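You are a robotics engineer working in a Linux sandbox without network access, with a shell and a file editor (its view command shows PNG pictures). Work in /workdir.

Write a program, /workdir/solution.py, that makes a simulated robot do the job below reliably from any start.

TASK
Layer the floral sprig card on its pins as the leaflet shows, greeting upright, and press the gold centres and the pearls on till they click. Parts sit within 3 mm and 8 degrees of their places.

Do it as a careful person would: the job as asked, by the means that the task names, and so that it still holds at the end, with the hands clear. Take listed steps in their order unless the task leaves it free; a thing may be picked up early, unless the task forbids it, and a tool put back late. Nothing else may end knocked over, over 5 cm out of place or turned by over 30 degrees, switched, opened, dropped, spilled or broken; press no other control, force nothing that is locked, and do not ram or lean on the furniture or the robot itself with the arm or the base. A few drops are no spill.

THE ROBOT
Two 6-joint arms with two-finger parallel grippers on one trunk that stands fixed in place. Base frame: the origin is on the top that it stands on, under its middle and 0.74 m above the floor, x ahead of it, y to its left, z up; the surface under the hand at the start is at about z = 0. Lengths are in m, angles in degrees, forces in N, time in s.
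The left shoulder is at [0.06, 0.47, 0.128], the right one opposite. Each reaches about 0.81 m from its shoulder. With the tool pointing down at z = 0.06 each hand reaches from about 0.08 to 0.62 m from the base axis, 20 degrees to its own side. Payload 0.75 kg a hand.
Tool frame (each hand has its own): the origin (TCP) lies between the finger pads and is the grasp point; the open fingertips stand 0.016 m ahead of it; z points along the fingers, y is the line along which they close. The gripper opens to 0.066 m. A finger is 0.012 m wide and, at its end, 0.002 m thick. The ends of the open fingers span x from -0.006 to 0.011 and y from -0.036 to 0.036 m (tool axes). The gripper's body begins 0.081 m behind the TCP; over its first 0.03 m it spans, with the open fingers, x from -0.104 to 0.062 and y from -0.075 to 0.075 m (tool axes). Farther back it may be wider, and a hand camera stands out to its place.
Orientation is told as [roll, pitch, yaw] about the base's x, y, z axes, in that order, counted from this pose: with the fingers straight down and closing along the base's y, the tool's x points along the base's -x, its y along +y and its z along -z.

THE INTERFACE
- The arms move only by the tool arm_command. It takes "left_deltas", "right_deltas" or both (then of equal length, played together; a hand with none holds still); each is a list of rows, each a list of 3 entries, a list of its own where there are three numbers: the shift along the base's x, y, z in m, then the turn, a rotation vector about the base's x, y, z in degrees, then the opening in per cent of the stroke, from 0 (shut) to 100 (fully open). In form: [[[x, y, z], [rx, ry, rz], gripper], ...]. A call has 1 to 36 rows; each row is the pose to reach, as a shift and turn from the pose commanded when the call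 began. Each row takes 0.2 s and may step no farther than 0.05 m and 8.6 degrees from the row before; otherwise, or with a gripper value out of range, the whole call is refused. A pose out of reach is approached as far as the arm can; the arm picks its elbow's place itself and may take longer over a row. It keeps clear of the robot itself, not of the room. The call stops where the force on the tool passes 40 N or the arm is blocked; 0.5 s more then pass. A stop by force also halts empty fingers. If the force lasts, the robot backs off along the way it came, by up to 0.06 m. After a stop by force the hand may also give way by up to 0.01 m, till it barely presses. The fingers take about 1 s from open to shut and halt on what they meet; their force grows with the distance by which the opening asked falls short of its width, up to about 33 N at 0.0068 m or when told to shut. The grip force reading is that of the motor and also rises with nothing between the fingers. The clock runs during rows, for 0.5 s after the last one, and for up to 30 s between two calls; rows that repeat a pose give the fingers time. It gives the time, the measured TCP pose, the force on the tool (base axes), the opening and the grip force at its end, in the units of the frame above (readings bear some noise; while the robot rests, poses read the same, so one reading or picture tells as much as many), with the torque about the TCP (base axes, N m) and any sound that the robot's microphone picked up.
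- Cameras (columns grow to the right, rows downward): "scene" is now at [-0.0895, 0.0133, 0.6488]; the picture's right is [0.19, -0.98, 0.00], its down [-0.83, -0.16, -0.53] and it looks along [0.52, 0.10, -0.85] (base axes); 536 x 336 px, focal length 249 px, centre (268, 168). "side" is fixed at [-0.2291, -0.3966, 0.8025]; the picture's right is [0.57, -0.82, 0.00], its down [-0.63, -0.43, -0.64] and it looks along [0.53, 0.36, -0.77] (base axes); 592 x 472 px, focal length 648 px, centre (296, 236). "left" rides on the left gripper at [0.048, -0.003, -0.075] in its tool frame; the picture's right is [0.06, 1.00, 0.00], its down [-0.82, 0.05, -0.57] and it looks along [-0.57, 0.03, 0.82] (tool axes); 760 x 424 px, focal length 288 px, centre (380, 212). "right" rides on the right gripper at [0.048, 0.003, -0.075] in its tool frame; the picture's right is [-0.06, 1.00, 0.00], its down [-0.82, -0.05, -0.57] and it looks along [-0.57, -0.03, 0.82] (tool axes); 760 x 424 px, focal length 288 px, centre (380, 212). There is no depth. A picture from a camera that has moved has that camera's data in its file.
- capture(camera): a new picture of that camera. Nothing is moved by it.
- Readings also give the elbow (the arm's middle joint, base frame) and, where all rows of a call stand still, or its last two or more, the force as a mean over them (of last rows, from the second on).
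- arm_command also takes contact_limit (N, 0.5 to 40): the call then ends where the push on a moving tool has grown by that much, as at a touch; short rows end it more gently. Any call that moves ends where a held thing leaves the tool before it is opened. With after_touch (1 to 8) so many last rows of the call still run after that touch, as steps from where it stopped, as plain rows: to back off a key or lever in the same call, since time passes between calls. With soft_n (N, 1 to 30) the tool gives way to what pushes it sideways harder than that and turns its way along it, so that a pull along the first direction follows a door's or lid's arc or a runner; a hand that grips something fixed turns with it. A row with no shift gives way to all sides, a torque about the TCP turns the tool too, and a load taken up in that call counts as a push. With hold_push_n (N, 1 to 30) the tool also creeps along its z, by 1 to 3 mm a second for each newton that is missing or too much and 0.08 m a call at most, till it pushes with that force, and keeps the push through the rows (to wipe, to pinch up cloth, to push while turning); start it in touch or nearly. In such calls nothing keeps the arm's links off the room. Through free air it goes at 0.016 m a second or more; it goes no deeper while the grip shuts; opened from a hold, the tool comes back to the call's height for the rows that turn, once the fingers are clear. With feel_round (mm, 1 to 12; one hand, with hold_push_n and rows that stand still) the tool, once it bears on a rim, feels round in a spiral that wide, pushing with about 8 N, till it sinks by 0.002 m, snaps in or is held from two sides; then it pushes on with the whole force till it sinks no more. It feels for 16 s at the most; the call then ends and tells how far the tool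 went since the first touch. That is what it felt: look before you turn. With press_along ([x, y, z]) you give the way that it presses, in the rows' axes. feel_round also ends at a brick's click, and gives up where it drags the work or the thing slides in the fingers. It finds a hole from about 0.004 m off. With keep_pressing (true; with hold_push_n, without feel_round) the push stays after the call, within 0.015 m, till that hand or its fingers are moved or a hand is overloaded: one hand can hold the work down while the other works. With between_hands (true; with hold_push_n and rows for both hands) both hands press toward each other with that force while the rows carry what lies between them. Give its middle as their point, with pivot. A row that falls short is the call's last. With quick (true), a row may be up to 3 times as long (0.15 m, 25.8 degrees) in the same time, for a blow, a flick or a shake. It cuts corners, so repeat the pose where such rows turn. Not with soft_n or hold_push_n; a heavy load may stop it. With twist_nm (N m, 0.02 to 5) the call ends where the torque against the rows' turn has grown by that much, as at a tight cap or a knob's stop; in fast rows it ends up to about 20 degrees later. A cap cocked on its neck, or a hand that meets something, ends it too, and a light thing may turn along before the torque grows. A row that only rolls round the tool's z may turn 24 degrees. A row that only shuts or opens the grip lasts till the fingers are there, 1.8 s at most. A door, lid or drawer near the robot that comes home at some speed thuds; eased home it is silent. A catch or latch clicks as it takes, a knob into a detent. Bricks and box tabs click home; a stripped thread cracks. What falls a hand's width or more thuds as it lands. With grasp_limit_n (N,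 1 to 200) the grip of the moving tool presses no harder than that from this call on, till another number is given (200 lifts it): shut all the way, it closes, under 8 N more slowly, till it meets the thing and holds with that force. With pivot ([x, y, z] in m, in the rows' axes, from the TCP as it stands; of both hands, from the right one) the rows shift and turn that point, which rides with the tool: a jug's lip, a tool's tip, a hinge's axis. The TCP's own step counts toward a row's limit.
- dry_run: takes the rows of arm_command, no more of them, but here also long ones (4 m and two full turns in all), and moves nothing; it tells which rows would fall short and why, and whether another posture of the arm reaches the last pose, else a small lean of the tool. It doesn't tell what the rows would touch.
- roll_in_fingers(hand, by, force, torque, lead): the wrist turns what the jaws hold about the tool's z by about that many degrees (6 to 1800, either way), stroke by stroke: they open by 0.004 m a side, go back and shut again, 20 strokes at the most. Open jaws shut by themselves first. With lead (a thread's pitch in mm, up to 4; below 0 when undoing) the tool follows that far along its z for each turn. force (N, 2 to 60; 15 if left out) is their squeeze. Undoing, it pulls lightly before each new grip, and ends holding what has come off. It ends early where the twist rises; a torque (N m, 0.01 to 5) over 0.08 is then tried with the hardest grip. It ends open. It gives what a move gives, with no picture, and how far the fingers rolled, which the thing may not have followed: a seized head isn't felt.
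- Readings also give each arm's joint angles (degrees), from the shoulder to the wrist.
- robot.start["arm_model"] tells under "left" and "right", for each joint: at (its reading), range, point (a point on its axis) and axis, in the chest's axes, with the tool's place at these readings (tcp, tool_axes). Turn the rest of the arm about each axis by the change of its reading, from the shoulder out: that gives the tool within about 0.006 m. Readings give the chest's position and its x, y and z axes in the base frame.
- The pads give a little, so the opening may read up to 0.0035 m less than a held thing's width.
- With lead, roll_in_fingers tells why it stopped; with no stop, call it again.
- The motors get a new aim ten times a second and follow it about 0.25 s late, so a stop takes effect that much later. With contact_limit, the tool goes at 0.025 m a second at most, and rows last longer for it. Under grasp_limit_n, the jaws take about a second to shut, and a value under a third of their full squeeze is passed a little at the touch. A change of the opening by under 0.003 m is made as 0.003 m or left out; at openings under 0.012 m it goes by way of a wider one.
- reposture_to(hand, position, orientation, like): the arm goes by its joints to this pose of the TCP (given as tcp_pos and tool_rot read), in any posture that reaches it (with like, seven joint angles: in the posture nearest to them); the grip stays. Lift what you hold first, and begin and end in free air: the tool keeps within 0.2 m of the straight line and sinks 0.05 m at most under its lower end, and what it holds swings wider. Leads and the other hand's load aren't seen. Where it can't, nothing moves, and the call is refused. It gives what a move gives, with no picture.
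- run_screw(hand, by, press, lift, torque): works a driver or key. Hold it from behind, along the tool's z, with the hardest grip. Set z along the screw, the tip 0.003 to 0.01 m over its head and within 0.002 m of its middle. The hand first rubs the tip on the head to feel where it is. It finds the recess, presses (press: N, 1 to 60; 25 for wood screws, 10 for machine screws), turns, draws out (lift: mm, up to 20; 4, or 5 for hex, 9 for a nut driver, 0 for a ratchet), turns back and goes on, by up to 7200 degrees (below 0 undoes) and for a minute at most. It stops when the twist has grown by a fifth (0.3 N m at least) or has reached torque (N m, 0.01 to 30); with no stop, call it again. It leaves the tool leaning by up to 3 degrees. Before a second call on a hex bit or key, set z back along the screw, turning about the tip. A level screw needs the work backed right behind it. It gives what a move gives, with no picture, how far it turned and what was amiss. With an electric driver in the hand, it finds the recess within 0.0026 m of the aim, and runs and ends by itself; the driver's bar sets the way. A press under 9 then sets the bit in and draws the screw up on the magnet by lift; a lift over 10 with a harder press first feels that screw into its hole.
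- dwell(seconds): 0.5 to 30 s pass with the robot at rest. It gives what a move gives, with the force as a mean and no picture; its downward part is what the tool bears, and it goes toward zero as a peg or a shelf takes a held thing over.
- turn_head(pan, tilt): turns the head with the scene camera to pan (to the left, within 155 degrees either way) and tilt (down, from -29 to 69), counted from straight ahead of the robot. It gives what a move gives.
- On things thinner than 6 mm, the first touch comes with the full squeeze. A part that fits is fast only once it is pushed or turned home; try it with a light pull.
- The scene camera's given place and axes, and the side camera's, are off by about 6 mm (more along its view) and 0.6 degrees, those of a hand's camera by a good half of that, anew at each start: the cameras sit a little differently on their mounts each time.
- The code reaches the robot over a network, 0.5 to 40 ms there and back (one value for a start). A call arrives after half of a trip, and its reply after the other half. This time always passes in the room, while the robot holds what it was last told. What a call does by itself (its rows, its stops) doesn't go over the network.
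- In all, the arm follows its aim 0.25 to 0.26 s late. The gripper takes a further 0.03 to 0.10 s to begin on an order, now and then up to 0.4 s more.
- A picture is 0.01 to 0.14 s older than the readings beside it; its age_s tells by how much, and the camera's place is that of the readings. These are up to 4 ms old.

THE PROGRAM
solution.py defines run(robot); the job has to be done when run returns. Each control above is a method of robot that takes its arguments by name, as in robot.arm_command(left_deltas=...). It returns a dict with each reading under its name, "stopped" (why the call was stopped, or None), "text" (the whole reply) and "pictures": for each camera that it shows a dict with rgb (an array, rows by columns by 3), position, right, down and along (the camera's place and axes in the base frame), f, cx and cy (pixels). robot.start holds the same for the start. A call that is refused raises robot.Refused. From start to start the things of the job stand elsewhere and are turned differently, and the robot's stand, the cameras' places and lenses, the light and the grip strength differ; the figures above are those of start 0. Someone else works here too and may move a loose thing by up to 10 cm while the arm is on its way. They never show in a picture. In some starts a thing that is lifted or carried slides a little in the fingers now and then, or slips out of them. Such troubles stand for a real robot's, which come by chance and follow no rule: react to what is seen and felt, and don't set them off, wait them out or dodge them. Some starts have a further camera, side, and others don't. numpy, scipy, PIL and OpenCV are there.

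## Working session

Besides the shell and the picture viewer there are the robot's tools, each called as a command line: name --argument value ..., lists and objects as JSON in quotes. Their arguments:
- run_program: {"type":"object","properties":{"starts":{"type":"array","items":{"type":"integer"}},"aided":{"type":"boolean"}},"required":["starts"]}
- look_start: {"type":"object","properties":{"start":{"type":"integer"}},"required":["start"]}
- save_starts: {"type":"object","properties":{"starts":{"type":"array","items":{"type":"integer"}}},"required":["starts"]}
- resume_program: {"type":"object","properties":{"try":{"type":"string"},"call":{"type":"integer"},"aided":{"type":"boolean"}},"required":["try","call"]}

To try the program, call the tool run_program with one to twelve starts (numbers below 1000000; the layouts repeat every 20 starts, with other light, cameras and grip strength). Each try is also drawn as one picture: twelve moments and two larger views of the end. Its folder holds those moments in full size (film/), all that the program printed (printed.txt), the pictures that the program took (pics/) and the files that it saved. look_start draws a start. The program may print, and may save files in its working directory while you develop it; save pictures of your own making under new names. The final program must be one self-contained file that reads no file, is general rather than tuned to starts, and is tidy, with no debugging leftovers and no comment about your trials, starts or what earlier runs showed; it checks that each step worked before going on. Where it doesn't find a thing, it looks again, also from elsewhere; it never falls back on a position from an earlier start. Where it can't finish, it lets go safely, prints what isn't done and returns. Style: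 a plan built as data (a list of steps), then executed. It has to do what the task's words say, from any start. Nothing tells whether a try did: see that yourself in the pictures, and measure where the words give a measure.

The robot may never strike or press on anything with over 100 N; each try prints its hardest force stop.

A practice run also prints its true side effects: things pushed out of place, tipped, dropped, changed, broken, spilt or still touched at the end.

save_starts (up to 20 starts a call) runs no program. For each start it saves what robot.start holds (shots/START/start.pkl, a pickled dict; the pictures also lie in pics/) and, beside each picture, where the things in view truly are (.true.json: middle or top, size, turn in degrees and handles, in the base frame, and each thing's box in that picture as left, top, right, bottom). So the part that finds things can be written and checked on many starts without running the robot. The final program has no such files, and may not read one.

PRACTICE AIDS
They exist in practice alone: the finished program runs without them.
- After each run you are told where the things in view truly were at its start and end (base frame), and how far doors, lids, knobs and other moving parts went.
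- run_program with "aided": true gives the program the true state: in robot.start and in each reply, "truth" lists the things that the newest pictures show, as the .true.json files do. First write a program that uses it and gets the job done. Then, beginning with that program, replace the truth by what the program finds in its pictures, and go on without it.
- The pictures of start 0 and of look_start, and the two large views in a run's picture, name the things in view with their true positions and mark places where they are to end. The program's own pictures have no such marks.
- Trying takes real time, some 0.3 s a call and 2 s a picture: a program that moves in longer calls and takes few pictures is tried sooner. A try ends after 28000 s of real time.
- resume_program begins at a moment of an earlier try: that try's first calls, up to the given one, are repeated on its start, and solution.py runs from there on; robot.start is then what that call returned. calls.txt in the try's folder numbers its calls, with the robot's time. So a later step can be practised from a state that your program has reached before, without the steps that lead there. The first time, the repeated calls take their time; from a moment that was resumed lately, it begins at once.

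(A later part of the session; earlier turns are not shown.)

```bash
cd /workdir; cat src/g_parts.py
```

```text
# ---------------------------------------------------------------- taking and threading the small parts

TAPER = 2.5     # how far below its tip a pin reaches its full width
AIMS = 0.7 * np.array([(0, 0), (0, 0), (0, 1), (0, -1), (1, 0), (-1, 0)])   # tried in turn after misses


@dataclass
class Hold:
    """How a kind of part is held."""
    yaws: tuple         # of the hand on the part, in degrees
    height: float       # of the fingertips above the part's underside
    force: float
    give: float         # by how much the fingers may read less than the part's width
    play: float         # how far it may slide in the fingers before it is taken anew
    depth: float = 6.5  # how far below the pins' tips it is let go
    soft: bool = False  # whether it changes its shape in the fingers
    squeeze: float = STROKE  # how far the fingers are told to close beyond its width
    shifts: tuple = (0,)    # where along its length it may be taken
    leans: tuple = (0, 6, -6, 12, -12, 18, -18)     # of the hand, in degrees


def symmetries(thing):
    """The turns that leave the thing looking the same."""
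    period = 2 * np.pi if thing.shape.printed else max(thing.shape.period, 20 * DEG)
    return [pose(rot=turn(z=angle)) for angle in np.arange(round(2 * np.pi / period)) * period]


def obstacles_round(bench, thing, where):
    """Points of what the fingers might meet when they hold the thing there, but for what shares a pin with it."""
    others = [other for other in bench.known(thing) if not thing.placed or np.hypot(*(other.pose - where)[:2, 3]) > 5]
    points = np.vstack([bench.fixtures(thing), *(apply(other.pose, other.shape.points) for other in others)])
    return points[np.linalg.norm((points - where[:3, 3])[:, :2], axis=1) > 8]


def choose_grasp(bench, step, thing):
    """The arm, the hand's pose on the thing, and the thing's width there.

    A toppled cap is taken at a slant, from which the hand can turn it far enough to stand.
    """
    turns, release, best = symmetries(thing), step.release(thing), (np.inf,)
    here, there = (obstacles_round(bench, thing, where) for where in (thing.pose, release))
    leans = (-60, 48) if thing.toppled else step.hold.leans
    for shift, lean, yaw, arm in product(step.hold.shifts, leans, np.multiply(step.hold.yaws, DEG), bench.arms.values()):
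        drawback = abs(lean) / 20 + abs(shift) / 8
        if drawback >= best[0]:
            continue
        middle, width = thing.shape.span(np.array([shift, 0, step.hold.height]), yaw)
        grasp = down(middle, yaw) @ pose(rot=turn(y=lean * DEG)) @ pose((0, 0, 2.5 * thing.toppled))
        hands = [thing.pose @ t @ grasp for t in turns]
        picks = [arm.strain(hand, width + 14, here) + 2 * step.tried(hand) for hand in hands]
        places = [0] if thing.toppled else [arm.strain(release @ t @ grasp, width + 8, there) for t in turns]
        cost = min(picks) + min(places) + drawback
        if cost < best[0]:
            best = cost, arm, turns[np.argmin(picks)] @ grasp, width
    if len(best) == 1:
        thing.lose(thing.pose[:3, 3])
        raise Trouble('it is out of reach')
    return best[1:]


def choose_target(bench, step, arm):
    """The held thing's target, turned by its symmetry to suit the hand."""
    release = step.release(arm.held)
    there = obstacles_round(bench, arm.held, release)
    return step.target(arm.held) @ min(
        symmetries(arm.held), key=lambda t: arm.strain(release @ t @ inverse(arm.grip), arm.opening + 9, there))


def find_again(bench, arm, thing):
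    """Looks at a thing that the hand has come for, which may have been moved meanwhile."""
    view, before = bench.look(arm), thing.pose
    if not bench.examine(view, thing, 25):
        thing.lose(thing.pose[:3, 3])
        raise Trouble('it is not where it was')
    if np.linalg.norm(difference(thing.pose, before)[3:]) > 20 * DEG:
        raise Trouble('it has been turned')
    return view


def reach_round(arm, goal):
    """Lowers the open fingers round a thing, unless they come down on something."""
    nearest = np.inf
    for attempt in range(4):
        if arm.settle(goal, (0.9, 1, 2, 2), tries=1):
            return
        nearest = min(nearest, np.linalg.norm((arm.hand - goal)[:3, 3]))
        if attempt and nearest > 4:
            arm.leads = arm.sure_leads = Arm.LEADS      # what a blocked arm learns is wrong
            raise Trouble('something is in the way')


def hand_on(bench, thing, grasp):
    """The hand's pose in that grasp, raised if the fingertips would meet what the thing lies on."""
    hand = thing.pose @ grasp
    lowest = max([bench.floor(hand[:3, 3]), *(layer.summit - 0.4 for layer in bench.layers_under(thing))])
    return raised(hand, max(0, lowest + 0.2 + 4.85 * abs(hand[2, 0]) - hand[2, 3]))


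def approach(bench, step, thing):
    """Brings a hand above the thing. Returns the arm, its grasp and the thing's width there."""
    arm, grasp, width = choose_grasp(bench, step, thing)
    step.grasps += (hand_on(bench, thing, grasp),)
    bench.make_way(arm)
    arm.carry(raised(step.grasps[-1], 35), 60)
    return arm, grasp, width


def close_on(bench, step, thing, arm, grasp, width):
    """Goes down to the thing and shuts the fingers on it."""
    arm.fingers(width + (7 if thing.placed or bench.layers_under(thing) else 14))
    arm.travel(raised(hand_on(bench, thing, grasp), 5), speed=18)
    if not (bench.look(arm).matches[thing].good(0.35) or thing.placed):
        raise Trouble('it is not where it was')
    reach_round(arm, hand_on(bench, thing, grasp))
    arm.squeeze(step.hold.force, width - step.hold.squeeze)
    if not -step.hold.give - min(len(step.grasps) - 1, 3) < arm.opening - width < 4:
        raise Trouble('the fingers missed it, or tipped it')


def pick(bench, step, thing):
    """Takes the thing from where it lies. Returns the arm that holds it."""
    hold, (arm, grasp, width) = step.hold, approach(bench, step, thing)
    view = find_again(bench, arm, thing)
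    if thing.shape.printed and ink_skew(view, thing) < -0.15:
        thing.pose = thing.pose @ pose(rot=turn(z=np.pi))
        raise Trouble('it lies the other way round')
    close_on(bench, step, thing, arm, grasp, width)
    arm.squash, arm.origin = min(1, (arm.opening + 0.8) / width) if hold.soft else 1, arm.hand
    arm.note_grip(replace(thing, doubt=spread(0.8, 0.4, 2, 2) + thing.doubt))
    arm.grip[1, 3] = inverse(grasp)[1, 3]
    arm.grip_doubt[1, :] = arm.grip_doubt[:, 1] = np.eye(6)[1] * (0.8 if hold.soft else 0.2) ** 2
    if not arm.lift(max(8, step.top + 4 - thing.pose[2, 3]) if bench.floor(thing.pose[:3, 3]) > MAT_TOP else 8):
        raise Trouble('it would not come up')
    arm.take(thing)
    arm.travel(raised(arm.hand, 20))
    check_grip(bench, arm)
    return arm


def set_down(bench, arm):
    """Lays the held thing on a bare spot of the mat, as level as the hand can hold it."""
    thing = arm.held
    lean = np.arctan2(arm.grip[0, 2], -arm.grip[2, 2])
    grasp = inverse(arm.grip) @ pose(rot=turn(y=np.clip(lean, *LEANS) - lean))
    height = 1.5 + max(0, 4.85 * abs(grasp[2, 0]) - grasp[2, 3])
    taken = np.vstack([bench.fixtures(), bench.card.footprint() * 1.1, *(other.footprint() for other in bench.known())])
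    tree, fingers = cKDTree(taken[:, :2]), [(x, y * (arm.opening / 2 + 8), 0) for x in (-6, 6) for y in (-1, 1)]
    points = np.vstack([apply(inverse(thing.pose), thing.footprint()), apply(grasp, fingers)])

    def drawback(spot):
        room = tree.query(apply(spot, points)[:, :2], distance_upper_bound=20)[0].min()
        return np.linalg.norm((spot - arm.hand)[:2, 3]) / 150 + 4 * ramp(room, 20, 5) if room > 5 else np.inf

    spots = [pose((x, y, MAT_TOP), turn(z=yaw * 45 * DEG)) for x, y, yaw in product(range(-260, 261, 10), range(-55, 146, 10), range(8))]
    costs, best = np.array([drawback(spot) for spot in spots]), (np.inf, None)
    for k in np.argsort(costs):
        if costs[k] >= best[0]:
            break
        cost = costs[k] + arm.strain(raised(spots[k], height) @ grasp, arm.opening + 9, taken)
        best = (cost, spots[k]) if cost < best[0] else best
    spot = best[1]
    if spot is None:
        raise Trouble('there is no room to set it down')
    arm.carry(raised(spot, height + 8) @ grasp)
    check_grip(bench, arm)
    arm.settle(raised(spot, height) @ grasp, (3, 1, 3, 5), tries=4, stride=4)
    thing.lose(spot[:3, 3])
    let_go(arm)


def fetch(bench, step, thing):
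    """Brings the thing over its pins. Returns the arm that holds it and the thing's target."""
    arm = next((arm for arm in bench.arms.values() if arm.held is thing), None) or pick(bench, step, thing)
    target = choose_target(bench, step, arm)
    if well_held(arm, step, target):
        arm.carry(hand_for(arm, target, step.top + 8))
        check_grip(bench, arm)
        if well_held(arm, step, target):
            return arm, target
    set_down(bench, arm)
    raise Trouble('it has to be taken anew')


def well_held(arm, step, target):
    """Whether the grip will do: the thing has not slid or leant far, can reach its pins, and has not missed them often."""
    slide, play = difference(inverse(arm.grip), inverse(arm.first_grip)), step.hold.play
    return (abs(slide[2]) < play and np.hypot(*slide[:2]) < 2 * play and arm.grip[2, 2] < -0.87 and arm.misses < 3
            and arm.posture(hand_for(arm, target, step.top + 8)) is not None)


def still_held(arm, view):
    """Whether the thing keeps the fingers apart or, where they stop short anyway, shows between them."""
    return arm.opening > 7.5 and (arm.opening > arm.asked + 2.5 or view.matches[arm.held].good(0.35))


def check_grip(bench, arm, touched=False):
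    view = bench.look(arm, touched=touched)
    if not still_held(arm, view):
        raise Trouble('it is not in the fingers')
    arm.held.note_place(arm.hand[:3, 3])
    return view


def hand_for(arm, target, height):
    """The hand's pose that has the held thing over its target, with its underside at that height."""
    return raised(target, height - target[2, 3]) @ inverse(arm.grip)


def astray(arm, target):
    """How far the held thing's worst hole is from its pin, and the height of its highest hole."""
    holes = arm.held.shape.holes
    now = apply(arm.hand @ arm.grip, holes)
    return np.linalg.norm((now - apply(target, holes))[:, :2], axis=1).max(), now[:, 2].max()


def aim(bench, arm, step, target):
    """Holds the thing just above its pins. Returns the target that it is aimed at."""
    target = nudged(target, np.r_[AIMS[step.misses % len(AIMS)], 0, 0, 0, 0])
    lever = max(np.linalg.norm(arm.held.shape.holes, axis=1).max(), 6)
    for attempt in range(6):
        before, point, entry = arm.q, arm.grip[:3, 3], hand_for(arm, target, step.top - TAPER)
        above = TAPER + np.clip(apply(arm.hand, point)[2] - step.top, 2.5, 4.5)
        tolerance = (0.35 if attempt else 0.8, 1.3, min(2, 60 / lever), 14 / lever)
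        met = arm.settle(arm.swung(entry, above, point), tolerance, point, tries=6)
        if attempt and met and abs(arm.q - before).max() < 0.35 * DEG:
            break
        bench.check_bearings(arm, check_grip(bench, arm))
        if not well_held(arm, step, target):
            raise Trouble('it has slid in the fingers')
    return target


def enter(bench, arm, step, target):
    """Lowers the held thing on its pins. Returns whether it went on them."""
    holes = arm.held.shape.holes
    first = apply(arm.grip, holes)[:, 2]
    depth = max(4.5, step.hold.depth - max(0, step.hold.height - inverse(arm.grip)[2, 3]))
    for goal in (4.5, *np.arange(depth, depth + 5, 1.5)):
        arm.swing(step.top - goal - astray(arm, target)[1], arm.grip[:3, 3])
        check_grip(bench, arm, touched=True)
        off, height = astray(arm, target)
        caught = len(holes) == 1 and off > 0.8 and height > step.top - TAPER - 0.6
        if caught or height < step.top - depth + 1.3 or np.max(first - apply(arm.grip, holes)[:, 2]) > 1.5:
            break
    return height < step.top - max(TAPER + 0.6, depth - 2.3) and off < 3


def let_go(arm):
    arm.held = None
    arm.fingers(arm.opening + 9)
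    arm.lift(6)
    arm.travel(raised(arm.hand, 25))
    arm.fingers(60)


def skew(thing, target):
    """The angle by which the thing is turned from its target."""
    return wrapped(heading(thing.pose) - heading(target), thing.shape.period)


def sits_right(thing, target):
    x, y, z = (thing.pose - target)[:3, 3]
    return np.hypot(x, y) < 2.5 and abs(z) < 3.5 and abs(skew(thing, target)) < 5 * DEG and thing.pose[2, 2] > np.cos(12 * DEG)


def verify(bench, arm, thing, target):
    """Looks whether the thing that was let go lies in its place. Returns the picture that shows it."""
    bench.rough.add(thing)
    for shift in (0, 25):
        if shift:
            arm.travel(arm.hand @ pose((-shift, 0, -shift)))
        view = bench.look(arm)
        if thing not in bench.rough or bench.examine(view, thing, 0):
            break
    else:
        thing.lose(target[:3, 3])
        raise Trouble('it is not on its pins')
    if not sits_right(thing, target):
        raise Trouble('it sits askew')
    return view


def thread(bench, step, thing):
    """Takes a part and leaves it on its pins. Returns the arm that did so and the part's target."""
    arm, target = fetch(bench, step, thing)
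    aimed, arm.clicked = aim(bench, arm, step, target), False
    try:
        if not enter(bench, arm, step, aimed):
            step.misses, arm.misses = step.misses + 1, arm.misses + 1
            raise Trouble('it missed its pins')
    except Trouble:
        if not arm.clicked:     # a cap that snaps on is reported as having left the fingers
            raise
    thing.pose, thing.doubt, thing.slack = target, spread(0.5, 1.5, 3, 3), (1.5, 3)
    thing.placed, thing.fast = True, arm.clicked
    let_go(arm)
    return arm, target


def point_at(bench, thing, spot):
    """Sets the shut fingers of the handier arm 3 mm above a spot on the thing. Returns the arm."""
    arm, (goal,) = bench.handiest(spot, obstacles_round(bench, thing, pose(spot)))
    bench.make_way(arm)
    arm.carry(raised(goal, 12), 30)
    view = bench.look(arm)
    if thing is not bench.panel:        # which hides the card
        bench.check_bearings(arm, view)
    arm.fingers(0)
    arm.settle(arm.swung(goal, 3, np.zeros(3)), (0.8, 1.5, 2, 10))
    return arm


def draw_back(arm):
    arm.push(arm.q, 0)
    arm.lift(6)
    arm.travel(raised(arm.hand, 20), opening=60)


def hangs(step, thing):
    """Whether a part with several holes is on its pins, and has yet to be helped down them."""
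    holes, pins = (apply(where, thing.shape.holes)[:, :2] for where in (thing.pose, step.target(thing)))
    return thing.placed and len(pins) > 1 and step.presses < 2 and cKDTree(pins).query(holes)[0].max() < 6


def ease_down(bench, step, thing):
    """Nudges a part down beside the highest of its holes. Returns the arm that did so."""
    holes = apply(thing.pose, thing.shape.holes)
    second, first = holes[np.argsort(holes[:, 2])[-2:]]
    spot = np.r_[(first + 16 * unit(second - first))[:2], step.top + thing.shape.top]
    arm = point_at(bench, thing, spot)
    step.presses += 1
    low = raised(arm.hand, step.seat + thing.shape.top + 2.5 - arm.hand[2, 3])
    arm.settle(low, (2, 1.5, 3, 5), stride=3.5, shake=False)
    draw_back(arm)
    thing.pose, thing.doubt = step.target(thing), spread(0.5, *thing.slack, 1)
    return arm


def lay(bench, step, thing):
    """Lays a cut-out on its pins, unless it has fallen into place."""
    if sits_right(thing, step.target(thing)) and not thing.shape.printed:
        thing.placed = True
    elif hangs(step, thing):
        verify(bench, ease_down(bench, step, thing), thing, step.target(thing))
    else:
        arm, target = thread(bench, step, thing)
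        verify(bench, arm, thing, target)


def askew(bench, step, thing):
    """Whether a laid part is turned from its place. If it seems so, or does not show, it is looked at from elsewhere too."""
    arm, goals = bench.handiest((*thing.pose[:2, 3], CRUISE + 3), choices=((-12, 15),))
    bench.make_way(arm)
    for goal in goals:
        arm.carry(goal, STROKE)
        seen = bench.examine(bench.look(arm), thing, 0)
        turned = abs(skew(thing, step.target(thing))) > 6.5 * DEG
        if seen and not turned:
            break
    return turned


def turn_back(bench, step, thing):
    """Turns a laid part round its pin to its angle."""
    arm, grasp, width = approach(bench, step, thing)
    bench.check_bearings(arm, bench.look(arm))
    close_on(bench, step, thing, arm, grasp, width)
    angle = -skew(thing, step.target(thing))
    turned = nudged(thing.pose, np.r_[0, 0, 0, 0, 0, angle])
    goal, thing.pose = turned @ inverse(thing.pose) @ arm.hand, turned
    arm.settle(goal, (1, 1.5, 4, 1.5), tries=4 + int(abs(angle) / (3 * DEG)), shake=False)
    let_go(arm)


def straighten(bench, step, thing):
    """Makes sure that a part on a single pin has not been knocked askew since it was laid."""
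    while askew(bench, step, thing):
        if len(step.grasps) == 4:
            return print(f'{step}: it stays askew')
        turn_back(bench, step, thing)


def press_home(bench, step, thing):
    """Presses ever harder on a cap with the shut fingers, till it clicks."""
    top = apply(step.target(thing), (0, 0, thing.shape.top))
    arm = point_at(bench, thing, top)
    arm.clicked = False
    arm.swing(top[2] - 1 - arm.hand[2, 3], np.zeros(3))
    start = arm.q
    for force in (8, 16, 22, 27, 32):
        if not arm.clicked:
            with suppress(Trouble):
                arm.push(start, force)
    thing.fast, felt = arm.clicked, arm.hand[2, 3] > top[2] - 2.5
    draw_back(arm)
    if not thing.fast:
        step.presses += 1
        if not felt or step.presses % 3 == 0:
            thing.lose(top)
        raise Trouble('it did not click')


def press_on(bench, step, thing):
    """Sets a cap on its pin and presses it home."""
    if not thing.placed:
        thread(bench, step, thing)
    if not thing.fast:
        press_home(bench, step, thing)
```

```bash
cd /workdir; cat src/d_arm.py
```

```text
# ---------------------------------------------------------------- the arms

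STROKE = 66.1
CRUISE = 62                     # the height at which the fingertips clear everything
JOINTS = [0, 1, 3, 4, 5, 6]
TIP = pose((3.3, 0, 16))        # the fingertips in the tool's frame
UPRIGHT = np.diag([-1, 1, -1])  # the tool's axes when its angles read zero
LEANS = (-42 * DEG, 30 * DEG)   # how far a hand may lean about the line along which it closes
BODY = np.array([(x, y * side, -97) for x, y in ((-107, 40), (-30, 75), (25, 75), (62, 25)) for side in (1, -1)])


def down(p, yaw):
    """The hand pointing down at p, with its camera toward yaw."""
    return pose(p, turn(z=yaw) @ np.diag([1, -1, -1]))


def clearance(hand, opening, points):
    """The least distance from the points to the fingers and the gap between them."""
    x, y, z = apply(inverse(hand), points).T
    back = np.maximum(-z, 0)
    outside = [np.maximum(x - 4.85 - 0.19 * back, -4.85 - 0.375 * back - x), abs(y) - opening / 2 - 2.14 - 0.49 * back, z]
    return np.linalg.norm(np.maximum(outside, 0), axis=0).min(initial=99)


def camera_pose(picture):
    axes = np.transpose([picture['right'], picture['down'], picture['along']])
    return pose(1e3 * np.array(picture['position']), Rotation.from_matrix(axes).as_matrix())


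class Chain:
    """An arm's kinematics, as its motors read them."""

    def __init__(self, start, side, from_base):
        model = start['arm_model'][side]
        chest = from_base @ pose(1e3 * np.array(start['chest position']), np.transpose(start['chest axes']))
        self.zero, self.range = (np.array(model[key])[JOINTS] * DEG for key in ('at', 'range'))
        self.points = apply(chest, 1e3 * np.array(model['point'])[JOINTS])
        self.axes = unit(np.array(model['axis'])[JOINTS]) @ chest[:3, :3].T
        self.sense = np.sign(self.axes[0, 2])       # the arms are mirror images
        tool = Rotation.from_matrix(np.transpose(model['tool_axes'])).as_matrix()
        self.tip = chest @ pose(1e3 * np.array(model['tcp']), tool) @ TIP

    def at(self, q):
        """The hand's pose and its Jacobian."""
        moved, points, axes = np.eye(4), [], []
        for point, axis, rot in zip(self.points, self.axes, Rotation.from_rotvec(self.axes * (q - self.zero)[:, None]).as_matrix()):
            points.append(apply(moved, point))
            axes.append(moved[:3, :3] @ axis)
            moved = moved @ pose(point - rot @ point, rot)
        hand = moved @ self.tip
        return hand, np.c_[np.cross(axes, hand[:3, 3] - points), axes].T


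def solve(kinematics, goal, q):
    """Joint angles near q that give the goal, or None."""
    scale = np.array([1, 1, 1, 200, 200, 200])
    for _ in range(40):
        hand, jacobian = kinematics(q)
        error, jacobian = difference(goal, hand) * scale, jacobian * scale[:, None]
        if abs(error).max() < 0.005:
            return q
        step = np.linalg.solve(jacobian.T @ jacobian + 0.1 * np.eye(6), jacobian.T @ error)
        q = q + step / max(1, abs(step).max() / 0.3)
    return None


class Errors:
    """How far the hand truly lies from its reading: a Gaussian process over the joint angles."""
    FIXED = np.square(np.r_[[2 * DEG] * 6, [2 * DEG] * 6, [1.5] * 3, [0.5 * DEG] * 3, 10, 10, 2, 0.2 * DEG, 0.2 * DEG, DEG])

    def __init__(self):
        self.angles, self.rows, self.values = np.zeros((0, 6)), np.zeros((0, 6, 24)), np.zeros(0)
        self.gram, self.inverse, self.weights = np.zeros((0, 0)), np.zeros((0, 0)), np.zeros((0, 24))

    @staticmethod
    def basis(hand, jacobian):
        """The effect of joint offsets, of sag, and of offsets of the tool and of the card."""
        weight_arm = jacobian[2] - np.cross(jacobian[3:].T, 120 * hand[:3, 2])[:, 2]
        card = np.eye(6)
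        card[:3, 3:] = np.cross(np.eye(3), hand[:3, 3]).T
        return np.c_[jacobian, jacobian * weight_arm / [400, 400, 300, 80, 80, 80], np.kron(np.eye(2), hand[:3, :3]), card]

    def kernel(self, q, angles, ages):
        apart = np.linalg.norm((angles - q) * [1, 1, 1, 1, 1, 0.5], axis=1)
        local = (0.5 * DEG) ** 2 * np.exp(-0.5 * (apart / 0.7) ** 2) + (0.08 * DEG) ** 2 * np.exp(-apart / 0.4)
        local += (0.03 * DEG) ** 2 * np.exp(-ages / 2)
        return self.FIXED + local[:, None] * (np.arange(24) < 6)

    def links(self, q, age):
        return self.kernel(q, self.angles, np.arange(len(self.angles))[::-1] + age)

    def mean(self, q, basis):
        return basis @ np.sum(self.links(q, 0) * self.weights, axis=0)

    def doubt(self, q, basis):
        shared = (self.rows * self.links(q, 1)[:, None]).reshape(-1, 24) @ basis.T
        return basis * self.kernel(q, q[None], np.zeros(1)) @ basis.T - shared.T @ self.inverse @ shared

    def learn(self, q, basis, error, twist, before, after):
        """Takes in a fit that moved the estimate by twist, to error, and narrowed its doubt from before to after."""
        gains, axes = np.linalg.eigh(np.linalg.inv(after) - np.linalg.inv(before))
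        roots = np.sqrt(np.maximum(gains, 1e-4))
        rows = roots[:, None] * axes.T @ basis
        value = roots * (axes.T @ error) + axes.T @ np.linalg.solve(before, twist) / roots
        shared = (self.rows * self.links(q, 1)[:, None]).reshape(-1, 24) @ rows.T
        own = rows * self.kernel(q, q[None], np.zeros(1)) @ rows.T + np.eye(6)
        self.gram = np.block([[self.gram, shared], [shared.T, own]])
        self.angles, self.values = np.vstack([self.angles, q]), np.r_[self.values, value]
        self.rows = np.concatenate([self.rows, rows[None]])
        self.inverse = np.linalg.inv(self.gram)
        self.weights = np.einsum('nij,ni->nj', self.rows, np.linalg.solve(self.gram, self.values).reshape(-1, 6))


class Arm:
    """Moves a hand to true poses, through the friction in its joints."""
    # How far the command leads a joint that turns backward, and one that turns forward, at 500 mm of reach.
    LEADS = np.array([[-0.14, -1.9, -0.8, -0.2, -0.2, -0.15], [0.18, -0.35, -0.1, 0.35, 0.4, 0.2]]) * DEG
    LEAD_RANGE = np.array([0.25, 0.7, 0.5, 0.6, 0.6, 0.3]) * DEG
    SHAKE = np.array([0.8, -0.8, 0.5, -0.4, 0]) * DEG       # leaves a wrist joint in the middle of its play
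    STIFFNESS = np.array([43, 265, 227, 10, 37, 10])        # N m for each radian
    BENT = np.where(np.arange(6) == 2, 25 * DEG, -np.inf)   # keeps the elbow on its side of the stretched arm
    WRIST = np.isin(np.arange(6), (3, 4))
    FINE = ([3, 4, 5], [1, 3, 4, 5], [1, 2, 3, 4, 5], [0, 1, 2, 3, 4, 5])

    def __init__(self, robot, side, from_base):
        self.robot, self.side, self.from_base = robot, side, from_base
        self.chain, self.errors = Chain(robot.start, side, from_base), Errors()
        self.leads = self.sure_leads = self.LEADS       # as now learnt, and as learnt while not adrift
        self.read(robot.start)
        self.order, self.asked = self.q, STROKE         # commanded angles and opening
        self.adrift = True                              # whether the commanded pose is known only roughly
        self.mount = self.grey = None                   # the camera in the hand's frame; its colour cast
        self.held = self.grip = self.grip_doubt = None  # the thing in the fingers; its pose in the hand's frame
        self.squash = 1.0                               # the share of its width that the fingers leave it
        self.origin = self.first_grip = None            # the hand's pose and the grip when it took the thing
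        self.misses = 0                                 # how often it has missed the pins with this grip
        self.clicked = False                            # whether a click was heard in one of its moves

    def read(self, reply):
        rot = Rotation.from_euler('xyz', reply[f'{self.side}_tool_rot'], degrees=True).as_matrix() @ UPRIGHT
        tip = self.from_base @ pose(1e3 * np.array(reply[f'{self.side}_tcp_pos']), rot) @ TIP
        angles = np.array(reply[f'{self.side}_joint angles'])[JOINTS] * DEG
        solved = solve(self.chain.at, tip, angles)
        self.q = angles if solved is None else solved
        self.opening = 1e3 * reply[f'{self.side}_width']

    def truly(self, q):
        """The hand's true pose at these readings, and its Jacobian."""
        hand, jacobian = self.chain.at(q)
        return nudged(hand, self.errors.mean(q, Errors.basis(hand, jacobian))), jacobian

    @property
    def hand(self):
        return self.truly(self.q)[0]

    def take(self, thing):
        """Notes that the thing has left its place in this hand."""
        self.held, self.first_grip, self.misses, thing.placed = thing, self.grip, 0, False

    def carried(self):
        """The held thing as it now is in the fingers."""
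        hand = self.hand
        shape = self.held.shape.gripped(unit(self.grip[1, :3] * [1, 1, 0]), self.squash)
        return replace(self.held, shape=shape, pose=hand @ self.grip, doubt=turned_doubt(self.grip_doubt, hand[:3, :3]))

    def note_grip(self, thing):
        """Takes the held thing to be where this copy of it is."""
        hand = self.hand
        self.grip, self.grip_doubt = inverse(hand) @ thing.pose, turned_doubt(thing.doubt, hand[:3, :3].T)

    def doubt(self):
        return self.errors.doubt(self.q, Errors.basis(*self.chain.at(self.q)))

    def learn(self, hand, twist, before, after):
        read, jacobian = self.chain.at(self.q)
        self.errors.learn(self.q, Errors.basis(read, jacobian), difference(hand, read), twist, before, after)

    def posture(self, goal):
        """Joint angles for the goal that keep well within the arm's range, or None."""
        out = (goal[:3, 3] - 216 * goal[:3, 2] - self.chain.points[0])[:2]
        waist = np.arctan2(-out[0], out[1])
        roll = wrapped(waist - np.arctan2(goal[0, 0], -goal[1, 0]))
        q = solve(self.truly, goal, np.array([self.chain.sense * waist, 20 * DEG, 80 * DEG, 0, 80 * DEG, self.chain.sense * roll]))
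        if q is None:
            return None
        q[5] = wrapped(q[5])
        low, high = self.chain.range.T + np.array([[8, 8, 22, 8, 8, 12], [-8, -6, -15, -8, -6, -12]]) * DEG
        return q if np.all((low < q) & (q < high)) else None

    def strain(self, hand, opening=0, obstacles=np.zeros((0, 3))):
        """How awkward this pose is."""
        body = apply(hand, BODY)
        ahead, aside, _ = apply(inverse(self.from_base), body).T
        to_mast = np.maximum(ahead, abs(aside) - 40).min()
        to_leaflet = np.min(215 + 0.45 * body[:, 2] - body[:, 1])
        clear = body[:, 2].min() > 30 and to_mast > 15 and to_leaflet > -12
        q = self.posture(raised(hand, 70 - hand[2, 3])) if clear else None
        if q is None or q[4] < 15 * DEG:        # a straight wrist may turn over
            return np.inf
        return (25 * ramp(q[2], 58 * DEG, 22 * DEG) ** 2 + 10 * ramp(q[4], 35 * DEG, 15 * DEG) ** 2 + 0.2 * abs(q[5])
                + 10 * ramp(to_leaflet, 12, -10) + 20 * ramp(to_mast, 40, 15)
                + 10 * ramp(clearance(hand, opening, obstacles), 7, 0) ** 2 + 40 * hand[2, 1] ** 2)

    def tool(self, q):
        """The TCP's pose in the base frame, as it is read at these angles."""
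        return inverse(self.from_base) @ self.chain.at(q)[0] @ inverse(TIP)

    def load(self, q):
        """By how much the arm's weight scales the leads."""
        reach = np.linalg.norm((apply(self.chain.at(q)[0], (0, 0, -150)) - self.chain.points[0])[:2]) / 500
        return np.array([[1, reach, (1 + reach) / 2, 1, 1, 1], np.ones(6)])

    def eased(self):
        """Commanded angles at which friction surely holds each joint where it is."""
        low, high = self.leads * self.load(self.q)
        return self.q + np.clip(self.order - self.q, 0.7 * low + 0.3 * high, 0.3 * low + 0.7 * high)

    def note_leads(self, ways, shaken=False):
        """Learns from the lead that is left after each joint was sent the given way or was shaken."""
        misses = (self.order - self.q) / self.load(self.q) - self.leads
        leads = self.leads + 0.4 * np.clip(misses, -0.5 * DEG, 0.5 * DEG) * np.array([ways < 0, ways > 0]) * ~self.WRIST
        leads += 0.4 * np.clip(misses.mean(axis=0), -DEG, DEG) * shaken
        self.leads = self.LEADS + np.clip(leads - self.LEADS, -self.LEAD_RANGE, self.LEAD_RANGE)
        self.leads[0] = np.minimum(self.leads[0], self.leads[1] - 0.15 * DEG)
        if not self.adrift:
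            self.sure_leads = self.leads

    def repose(self, order):
        """Sets the commanded angles outright, as rows only shift the pose. The hand must be in free air."""
        tool = self.tool(order)
        with suppress(self.robot.Refused):
            self.read(self.robot.reposture_to(
                hand=self.side, position=(tool[:3, 3] / 1e3).tolist(), like=np.insert(order / DEG, 2, 0).tolist(),
                orientation=Rotation.from_matrix(tool[:3, :3] @ UPRIGHT).as_euler('xyz', degrees=True).tolist()))
            self.order, self.adrift = order, False

    def anchor(self):
        if self.adrift:
            self.leads = self.sure_leads
            self.repose(self.eased())

    def send(self, orders, openings=None, **options):
        """Plays rows of commanded joint angles, with one opening or with one for each row."""
        openings = np.broadcast_to(self.asked if openings is None else np.clip(openings, 0, STROKE), len(orders))
        start = self.tool(self.order)
        deltas = [difference(self.tool(q), start) for q in orders]
        rows = [[(d[:3] / 1e3).tolist(), (d[3:] / DEG).tolist(), 100 * float(w) / STROKE] for d, w in zip(deltas, openings)]
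        try:
            reply = self.robot.arm_command(**{f'{self.side}_deltas': rows}, **options)
        except self.robot.Refused as refusal:
            raise Trouble(f'the {self.side} arm refused a move: {refusal}') from None
        before = self.q
        self.read(reply)
        heard = str(reply.get('heard'))
        self.clicked |= 'click' in heard or 'snap' in heard
        if 'crack' in heard:
            print(f'Something cracked at the {self.side} hand and may be spoilt.')
        self.order, self.asked = orders[-1], openings[-1]
        stop = reply['stopped'] or 'out of reach' * ('out of reach' in reply['text'])
        if stop:        # the command is now the pose at the stop, from which the arm has since sagged
            self.order, self.adrift = before if abs(self.q - before).max() < 1.5 * DEG else self.q, True
            raise Trouble(f'the {self.side} arm was stopped: {stop}')

    def follow(self, poses, openings=None):
        """Goes through poses that lie close together, one in each row."""
        q, lead, orders = self.q, self.order - self.q, []
        for goal in poses:
            before, q = q, solve(self.truly, goal, np.maximum(q, self.BENT))
            if q is None or np.any((q < self.chain.range[:, 0]) | (q > self.chain.range[:, 1])):
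                raise OutOfReach(f'the {self.side} arm cannot reach {goal[:3, 3].round()}')
            low, high = self.leads * self.load(q)
            lead = np.clip(lead + 10 * (q - before), low, high)
            orders.append(q + lead)
        openings = np.broadcast_to(self.asked if openings is None else openings, len(orders))
        orders, openings = orders + orders[-1:], np.r_[openings, openings[-1]]
        for k in range(0, len(orders), 36):
            self.send(orders[k:k + 36], openings[k:k + 36])
        if np.linalg.norm((self.hand - poses[-1])[:3, 3]) > 25:
            self.adrift = True
            raise Trouble(f'the {self.side} arm is held up')
        self.note_leads(1.0 * (lead >= high) - (lead <= low))

    def line(self, start, goal, speed):
        """Poses along the straight line to the goal, with the hand turned the way that its joints allow."""
        first, last = self.posture(start), self.posture(goal)
        yaw, swing = wrapped(np.arctan2(goal[1, 0], goal[0, 0]) - np.arctan2(start[1, 0], start[0, 0])), 0
        if first is not None and last is not None and max(abs(first[3]), abs(last[3])) < 1:
            by_joints = self.chain.sense * (last - first) @ [1, 0, 0, 0, 0, -1]
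            yaw, swing = by_joints + wrapped(yaw - by_joints), abs(last - first).max()
        way = difference(goal, pose(start[:3, 3], turn(z=yaw) @ start[:3, :3]))
        turning = max(abs(yaw) + np.linalg.norm(way[3:]), swing)
        count = int(1.25 * max(np.linalg.norm(way[:3]) / speed, turning / (6.5 * DEG))) + 2
        pace = np.minimum(np.minimum(np.arange(count) + 1.5, np.arange(count)[::-1] + 0.5), max(1, count / 6))
        return [pose(start[:3, 3] + share * way[:3], turn(z=(share - 1) * yaw) @ turn(*share * way[3:]) @ turn(z=yaw) @ start[:3, :3])
                for share in np.cumsum(pace) / pace.sum()]

    def arc(self, start, goal, speed):
        """Poses along the joints' shortest way to the goal, lifted where that would dip."""
        first, last = self.posture(start), self.posture(goal)
        if first is None or last is None:
            return self.line(start, goal, speed)
        poses = [self.truly(q)[0] for q in np.linspace(first, last, int(abs(last - first).sum() / (4.5 * DEG)) + 3)[1:]]
        return [raised(hand, max(0, min(start[2, 3], goal[2, 3]) - hand[2, 3])) for hand in poses]

    def travel(self, *goals, opening=None, speed=36):
        """Goes through the goals, along straight lines if it can, to within a few millimetres."""
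        legs = list(zip((self.hand, *goals), goals))
        try:
            self.follow([hand for leg in legs for hand in self.line(*leg, speed)], opening)
        except OutOfReach:
            self.follow([hand for leg in legs for hand in self.arc(*leg, speed)], opening)

    def carry(self, goal, opening=None):
        """Goes to the goal over the top of everything."""
        if self.adrift and self.hand[2, 3] < 44:
            try:
                self.travel(raised(self.hand, CRUISE - self.hand[2, 3]))
            except OutOfReach:
                self.swing(CRUISE - self.hand[2, 3], np.zeros(3))
        self.anchor()
        ways = [raised(end, CRUISE - end[2, 3]) for end in (self.hand, goal) if end[2, 3] < CRUISE - 8]
        self.travel(*ways, goal, opening=opening)

    def settle(self, goal, tolerance, point=(0, 0, 0), tries=8, stride=np.inf, shake=True):
        """Brings a point of the hand to where the goal puts it, moving as few joints as will do.

        The tolerance holds for the place across and in height (mm), and for lean and yaw (degrees).
        No step changes the height by more than the stride. Returns whether the tolerance was met.
        """
        scale, gaps = np.repeat(tolerance, [2, 1, 2, 1]) * [1, 1, 1, DEG, DEG, DEG], []
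        for attempt in range(tries + 1):
            hand, jacobian = self.truly(self.q)
            jacobian[:3] += np.cross(jacobian[3:].T, hand[:3, :3] @ point).T
            error, jacobian = difference(goal @ pose(point), hand @ pose(point)) / scale, jacobian / scale[:, None]
            met = max(np.hypot(*error[:2]), np.hypot(*error[3:5]), abs(error[2]), abs(error[5])) < 1
            gaps.append(np.linalg.norm((error * scale)[:3]))
            if gaps[-1] > min(gaps) + 8:
                self.adrift = True
                raise Trouble(f'the {self.side} arm drifts off')
            if met or attempt == tries:
                return met
            error[2] = np.clip(error[2], -stride / scale[2], stride / scale[2])
            for joints in self.FINE:
                step, firm = np.zeros(6), np.array([3, 3, 1, 1, 1, 1])
                step[joints] = np.linalg.lstsq(jacobian[:, joints] * firm[:, None], error * firm, rcond=None)[0]
                left = error - jacobian @ step
                if max(np.hypot(*left[3:5]), abs(left).max()) < 0.85:
                    break
            step *= np.linalg.norm(jacobian * step, axis=0) > 0.4
            self.shift(step / max(1, abs(step).max() / (3 * DEG)), shake)

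    def shift(self, step, shake=False):
        """Turns joints by small angles; those with none are eased so that friction holds them."""
        low, high = self.leads * self.load(self.q)
        shaken = self.WRIST & (step != 0) & shake
        lead = np.where(shaken, (low + high) / 2, np.where(step > 0, high, low))
        first, last = (np.where(step != 0, self.q + lead + share * step, self.eased()) for share in (0.5, 1))
        orders = np.array([first] + [last] * (4 if shaken.any() else 1))
        self.send(orders + np.outer(self.SHAKE[:len(orders)], shaken))
        self.note_leads(np.sign(step), shaken)

    def lift(self, height):
        """Rises straight up in small steps, as is needed to come off a pin. Returns whether the hand followed."""
        goal = raised(self.hand, height)
        self.settle(goal, (2, 2.5, 3, 3), stride=3.5, tries=3 + int(height / 3), shake=False)
        return goal[2, 3] - self.hand[2, 3] < max(2.5, height / 2)

    def rise(self, point):
        """The hand's twist that comes of raising a point of it by 1 mm with the shoulder alone."""
        hand, jacobian = self.truly(self.q)
        gain = (jacobian[:3, 1] + np.cross(jacobian[3:, 1], hand[:3, :3] @ point))[2]
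        return jacobian[:, 1] / gain, 1 / gain

    def swung(self, goal, height, point):
        """The pose at that height above the goal from which the shoulder alone brings the hand to it."""
        return nudged(goal, self.rise(point)[0] * height)

    def swing(self, height, point):
        """Changes the height by the shoulder alone, which keeps the hand on a sure arc."""
        self.shift(np.eye(6)[1] * height * self.rise(point)[1])

    def push(self, start, force):
        """Presses straight down with about that force from the angles at the start."""
        torque = -force * self.truly(start)[1][2] / 1e3
        low, high = self.leads * self.load(start)
        order = start + np.interp(torque, (-1, 1), (0, 1)) * (high - low) + low + torque / self.STIFFNESS
        self.send(np.linspace(self.order, order, 5)[[1, 2, 3, 4, 4]])

    def fingers(self, opening):
        self.send([self.eased()] * 3, opening)

    def squeeze(self, force, opening=0):
        """Shuts the fingers to that opening, but with no more than that force."""
        for _ in range(5):
            before, order = self.opening, self.eased()
            with suppress(Trouble):     # a part that gives way is reported as having left the fingers
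                self.send([order] * 4, opening, grasp_limit_n=force)
                if before - self.opening < 0.3:
                    break
            self.order = order          # which leaves the motors' aim as it was
```

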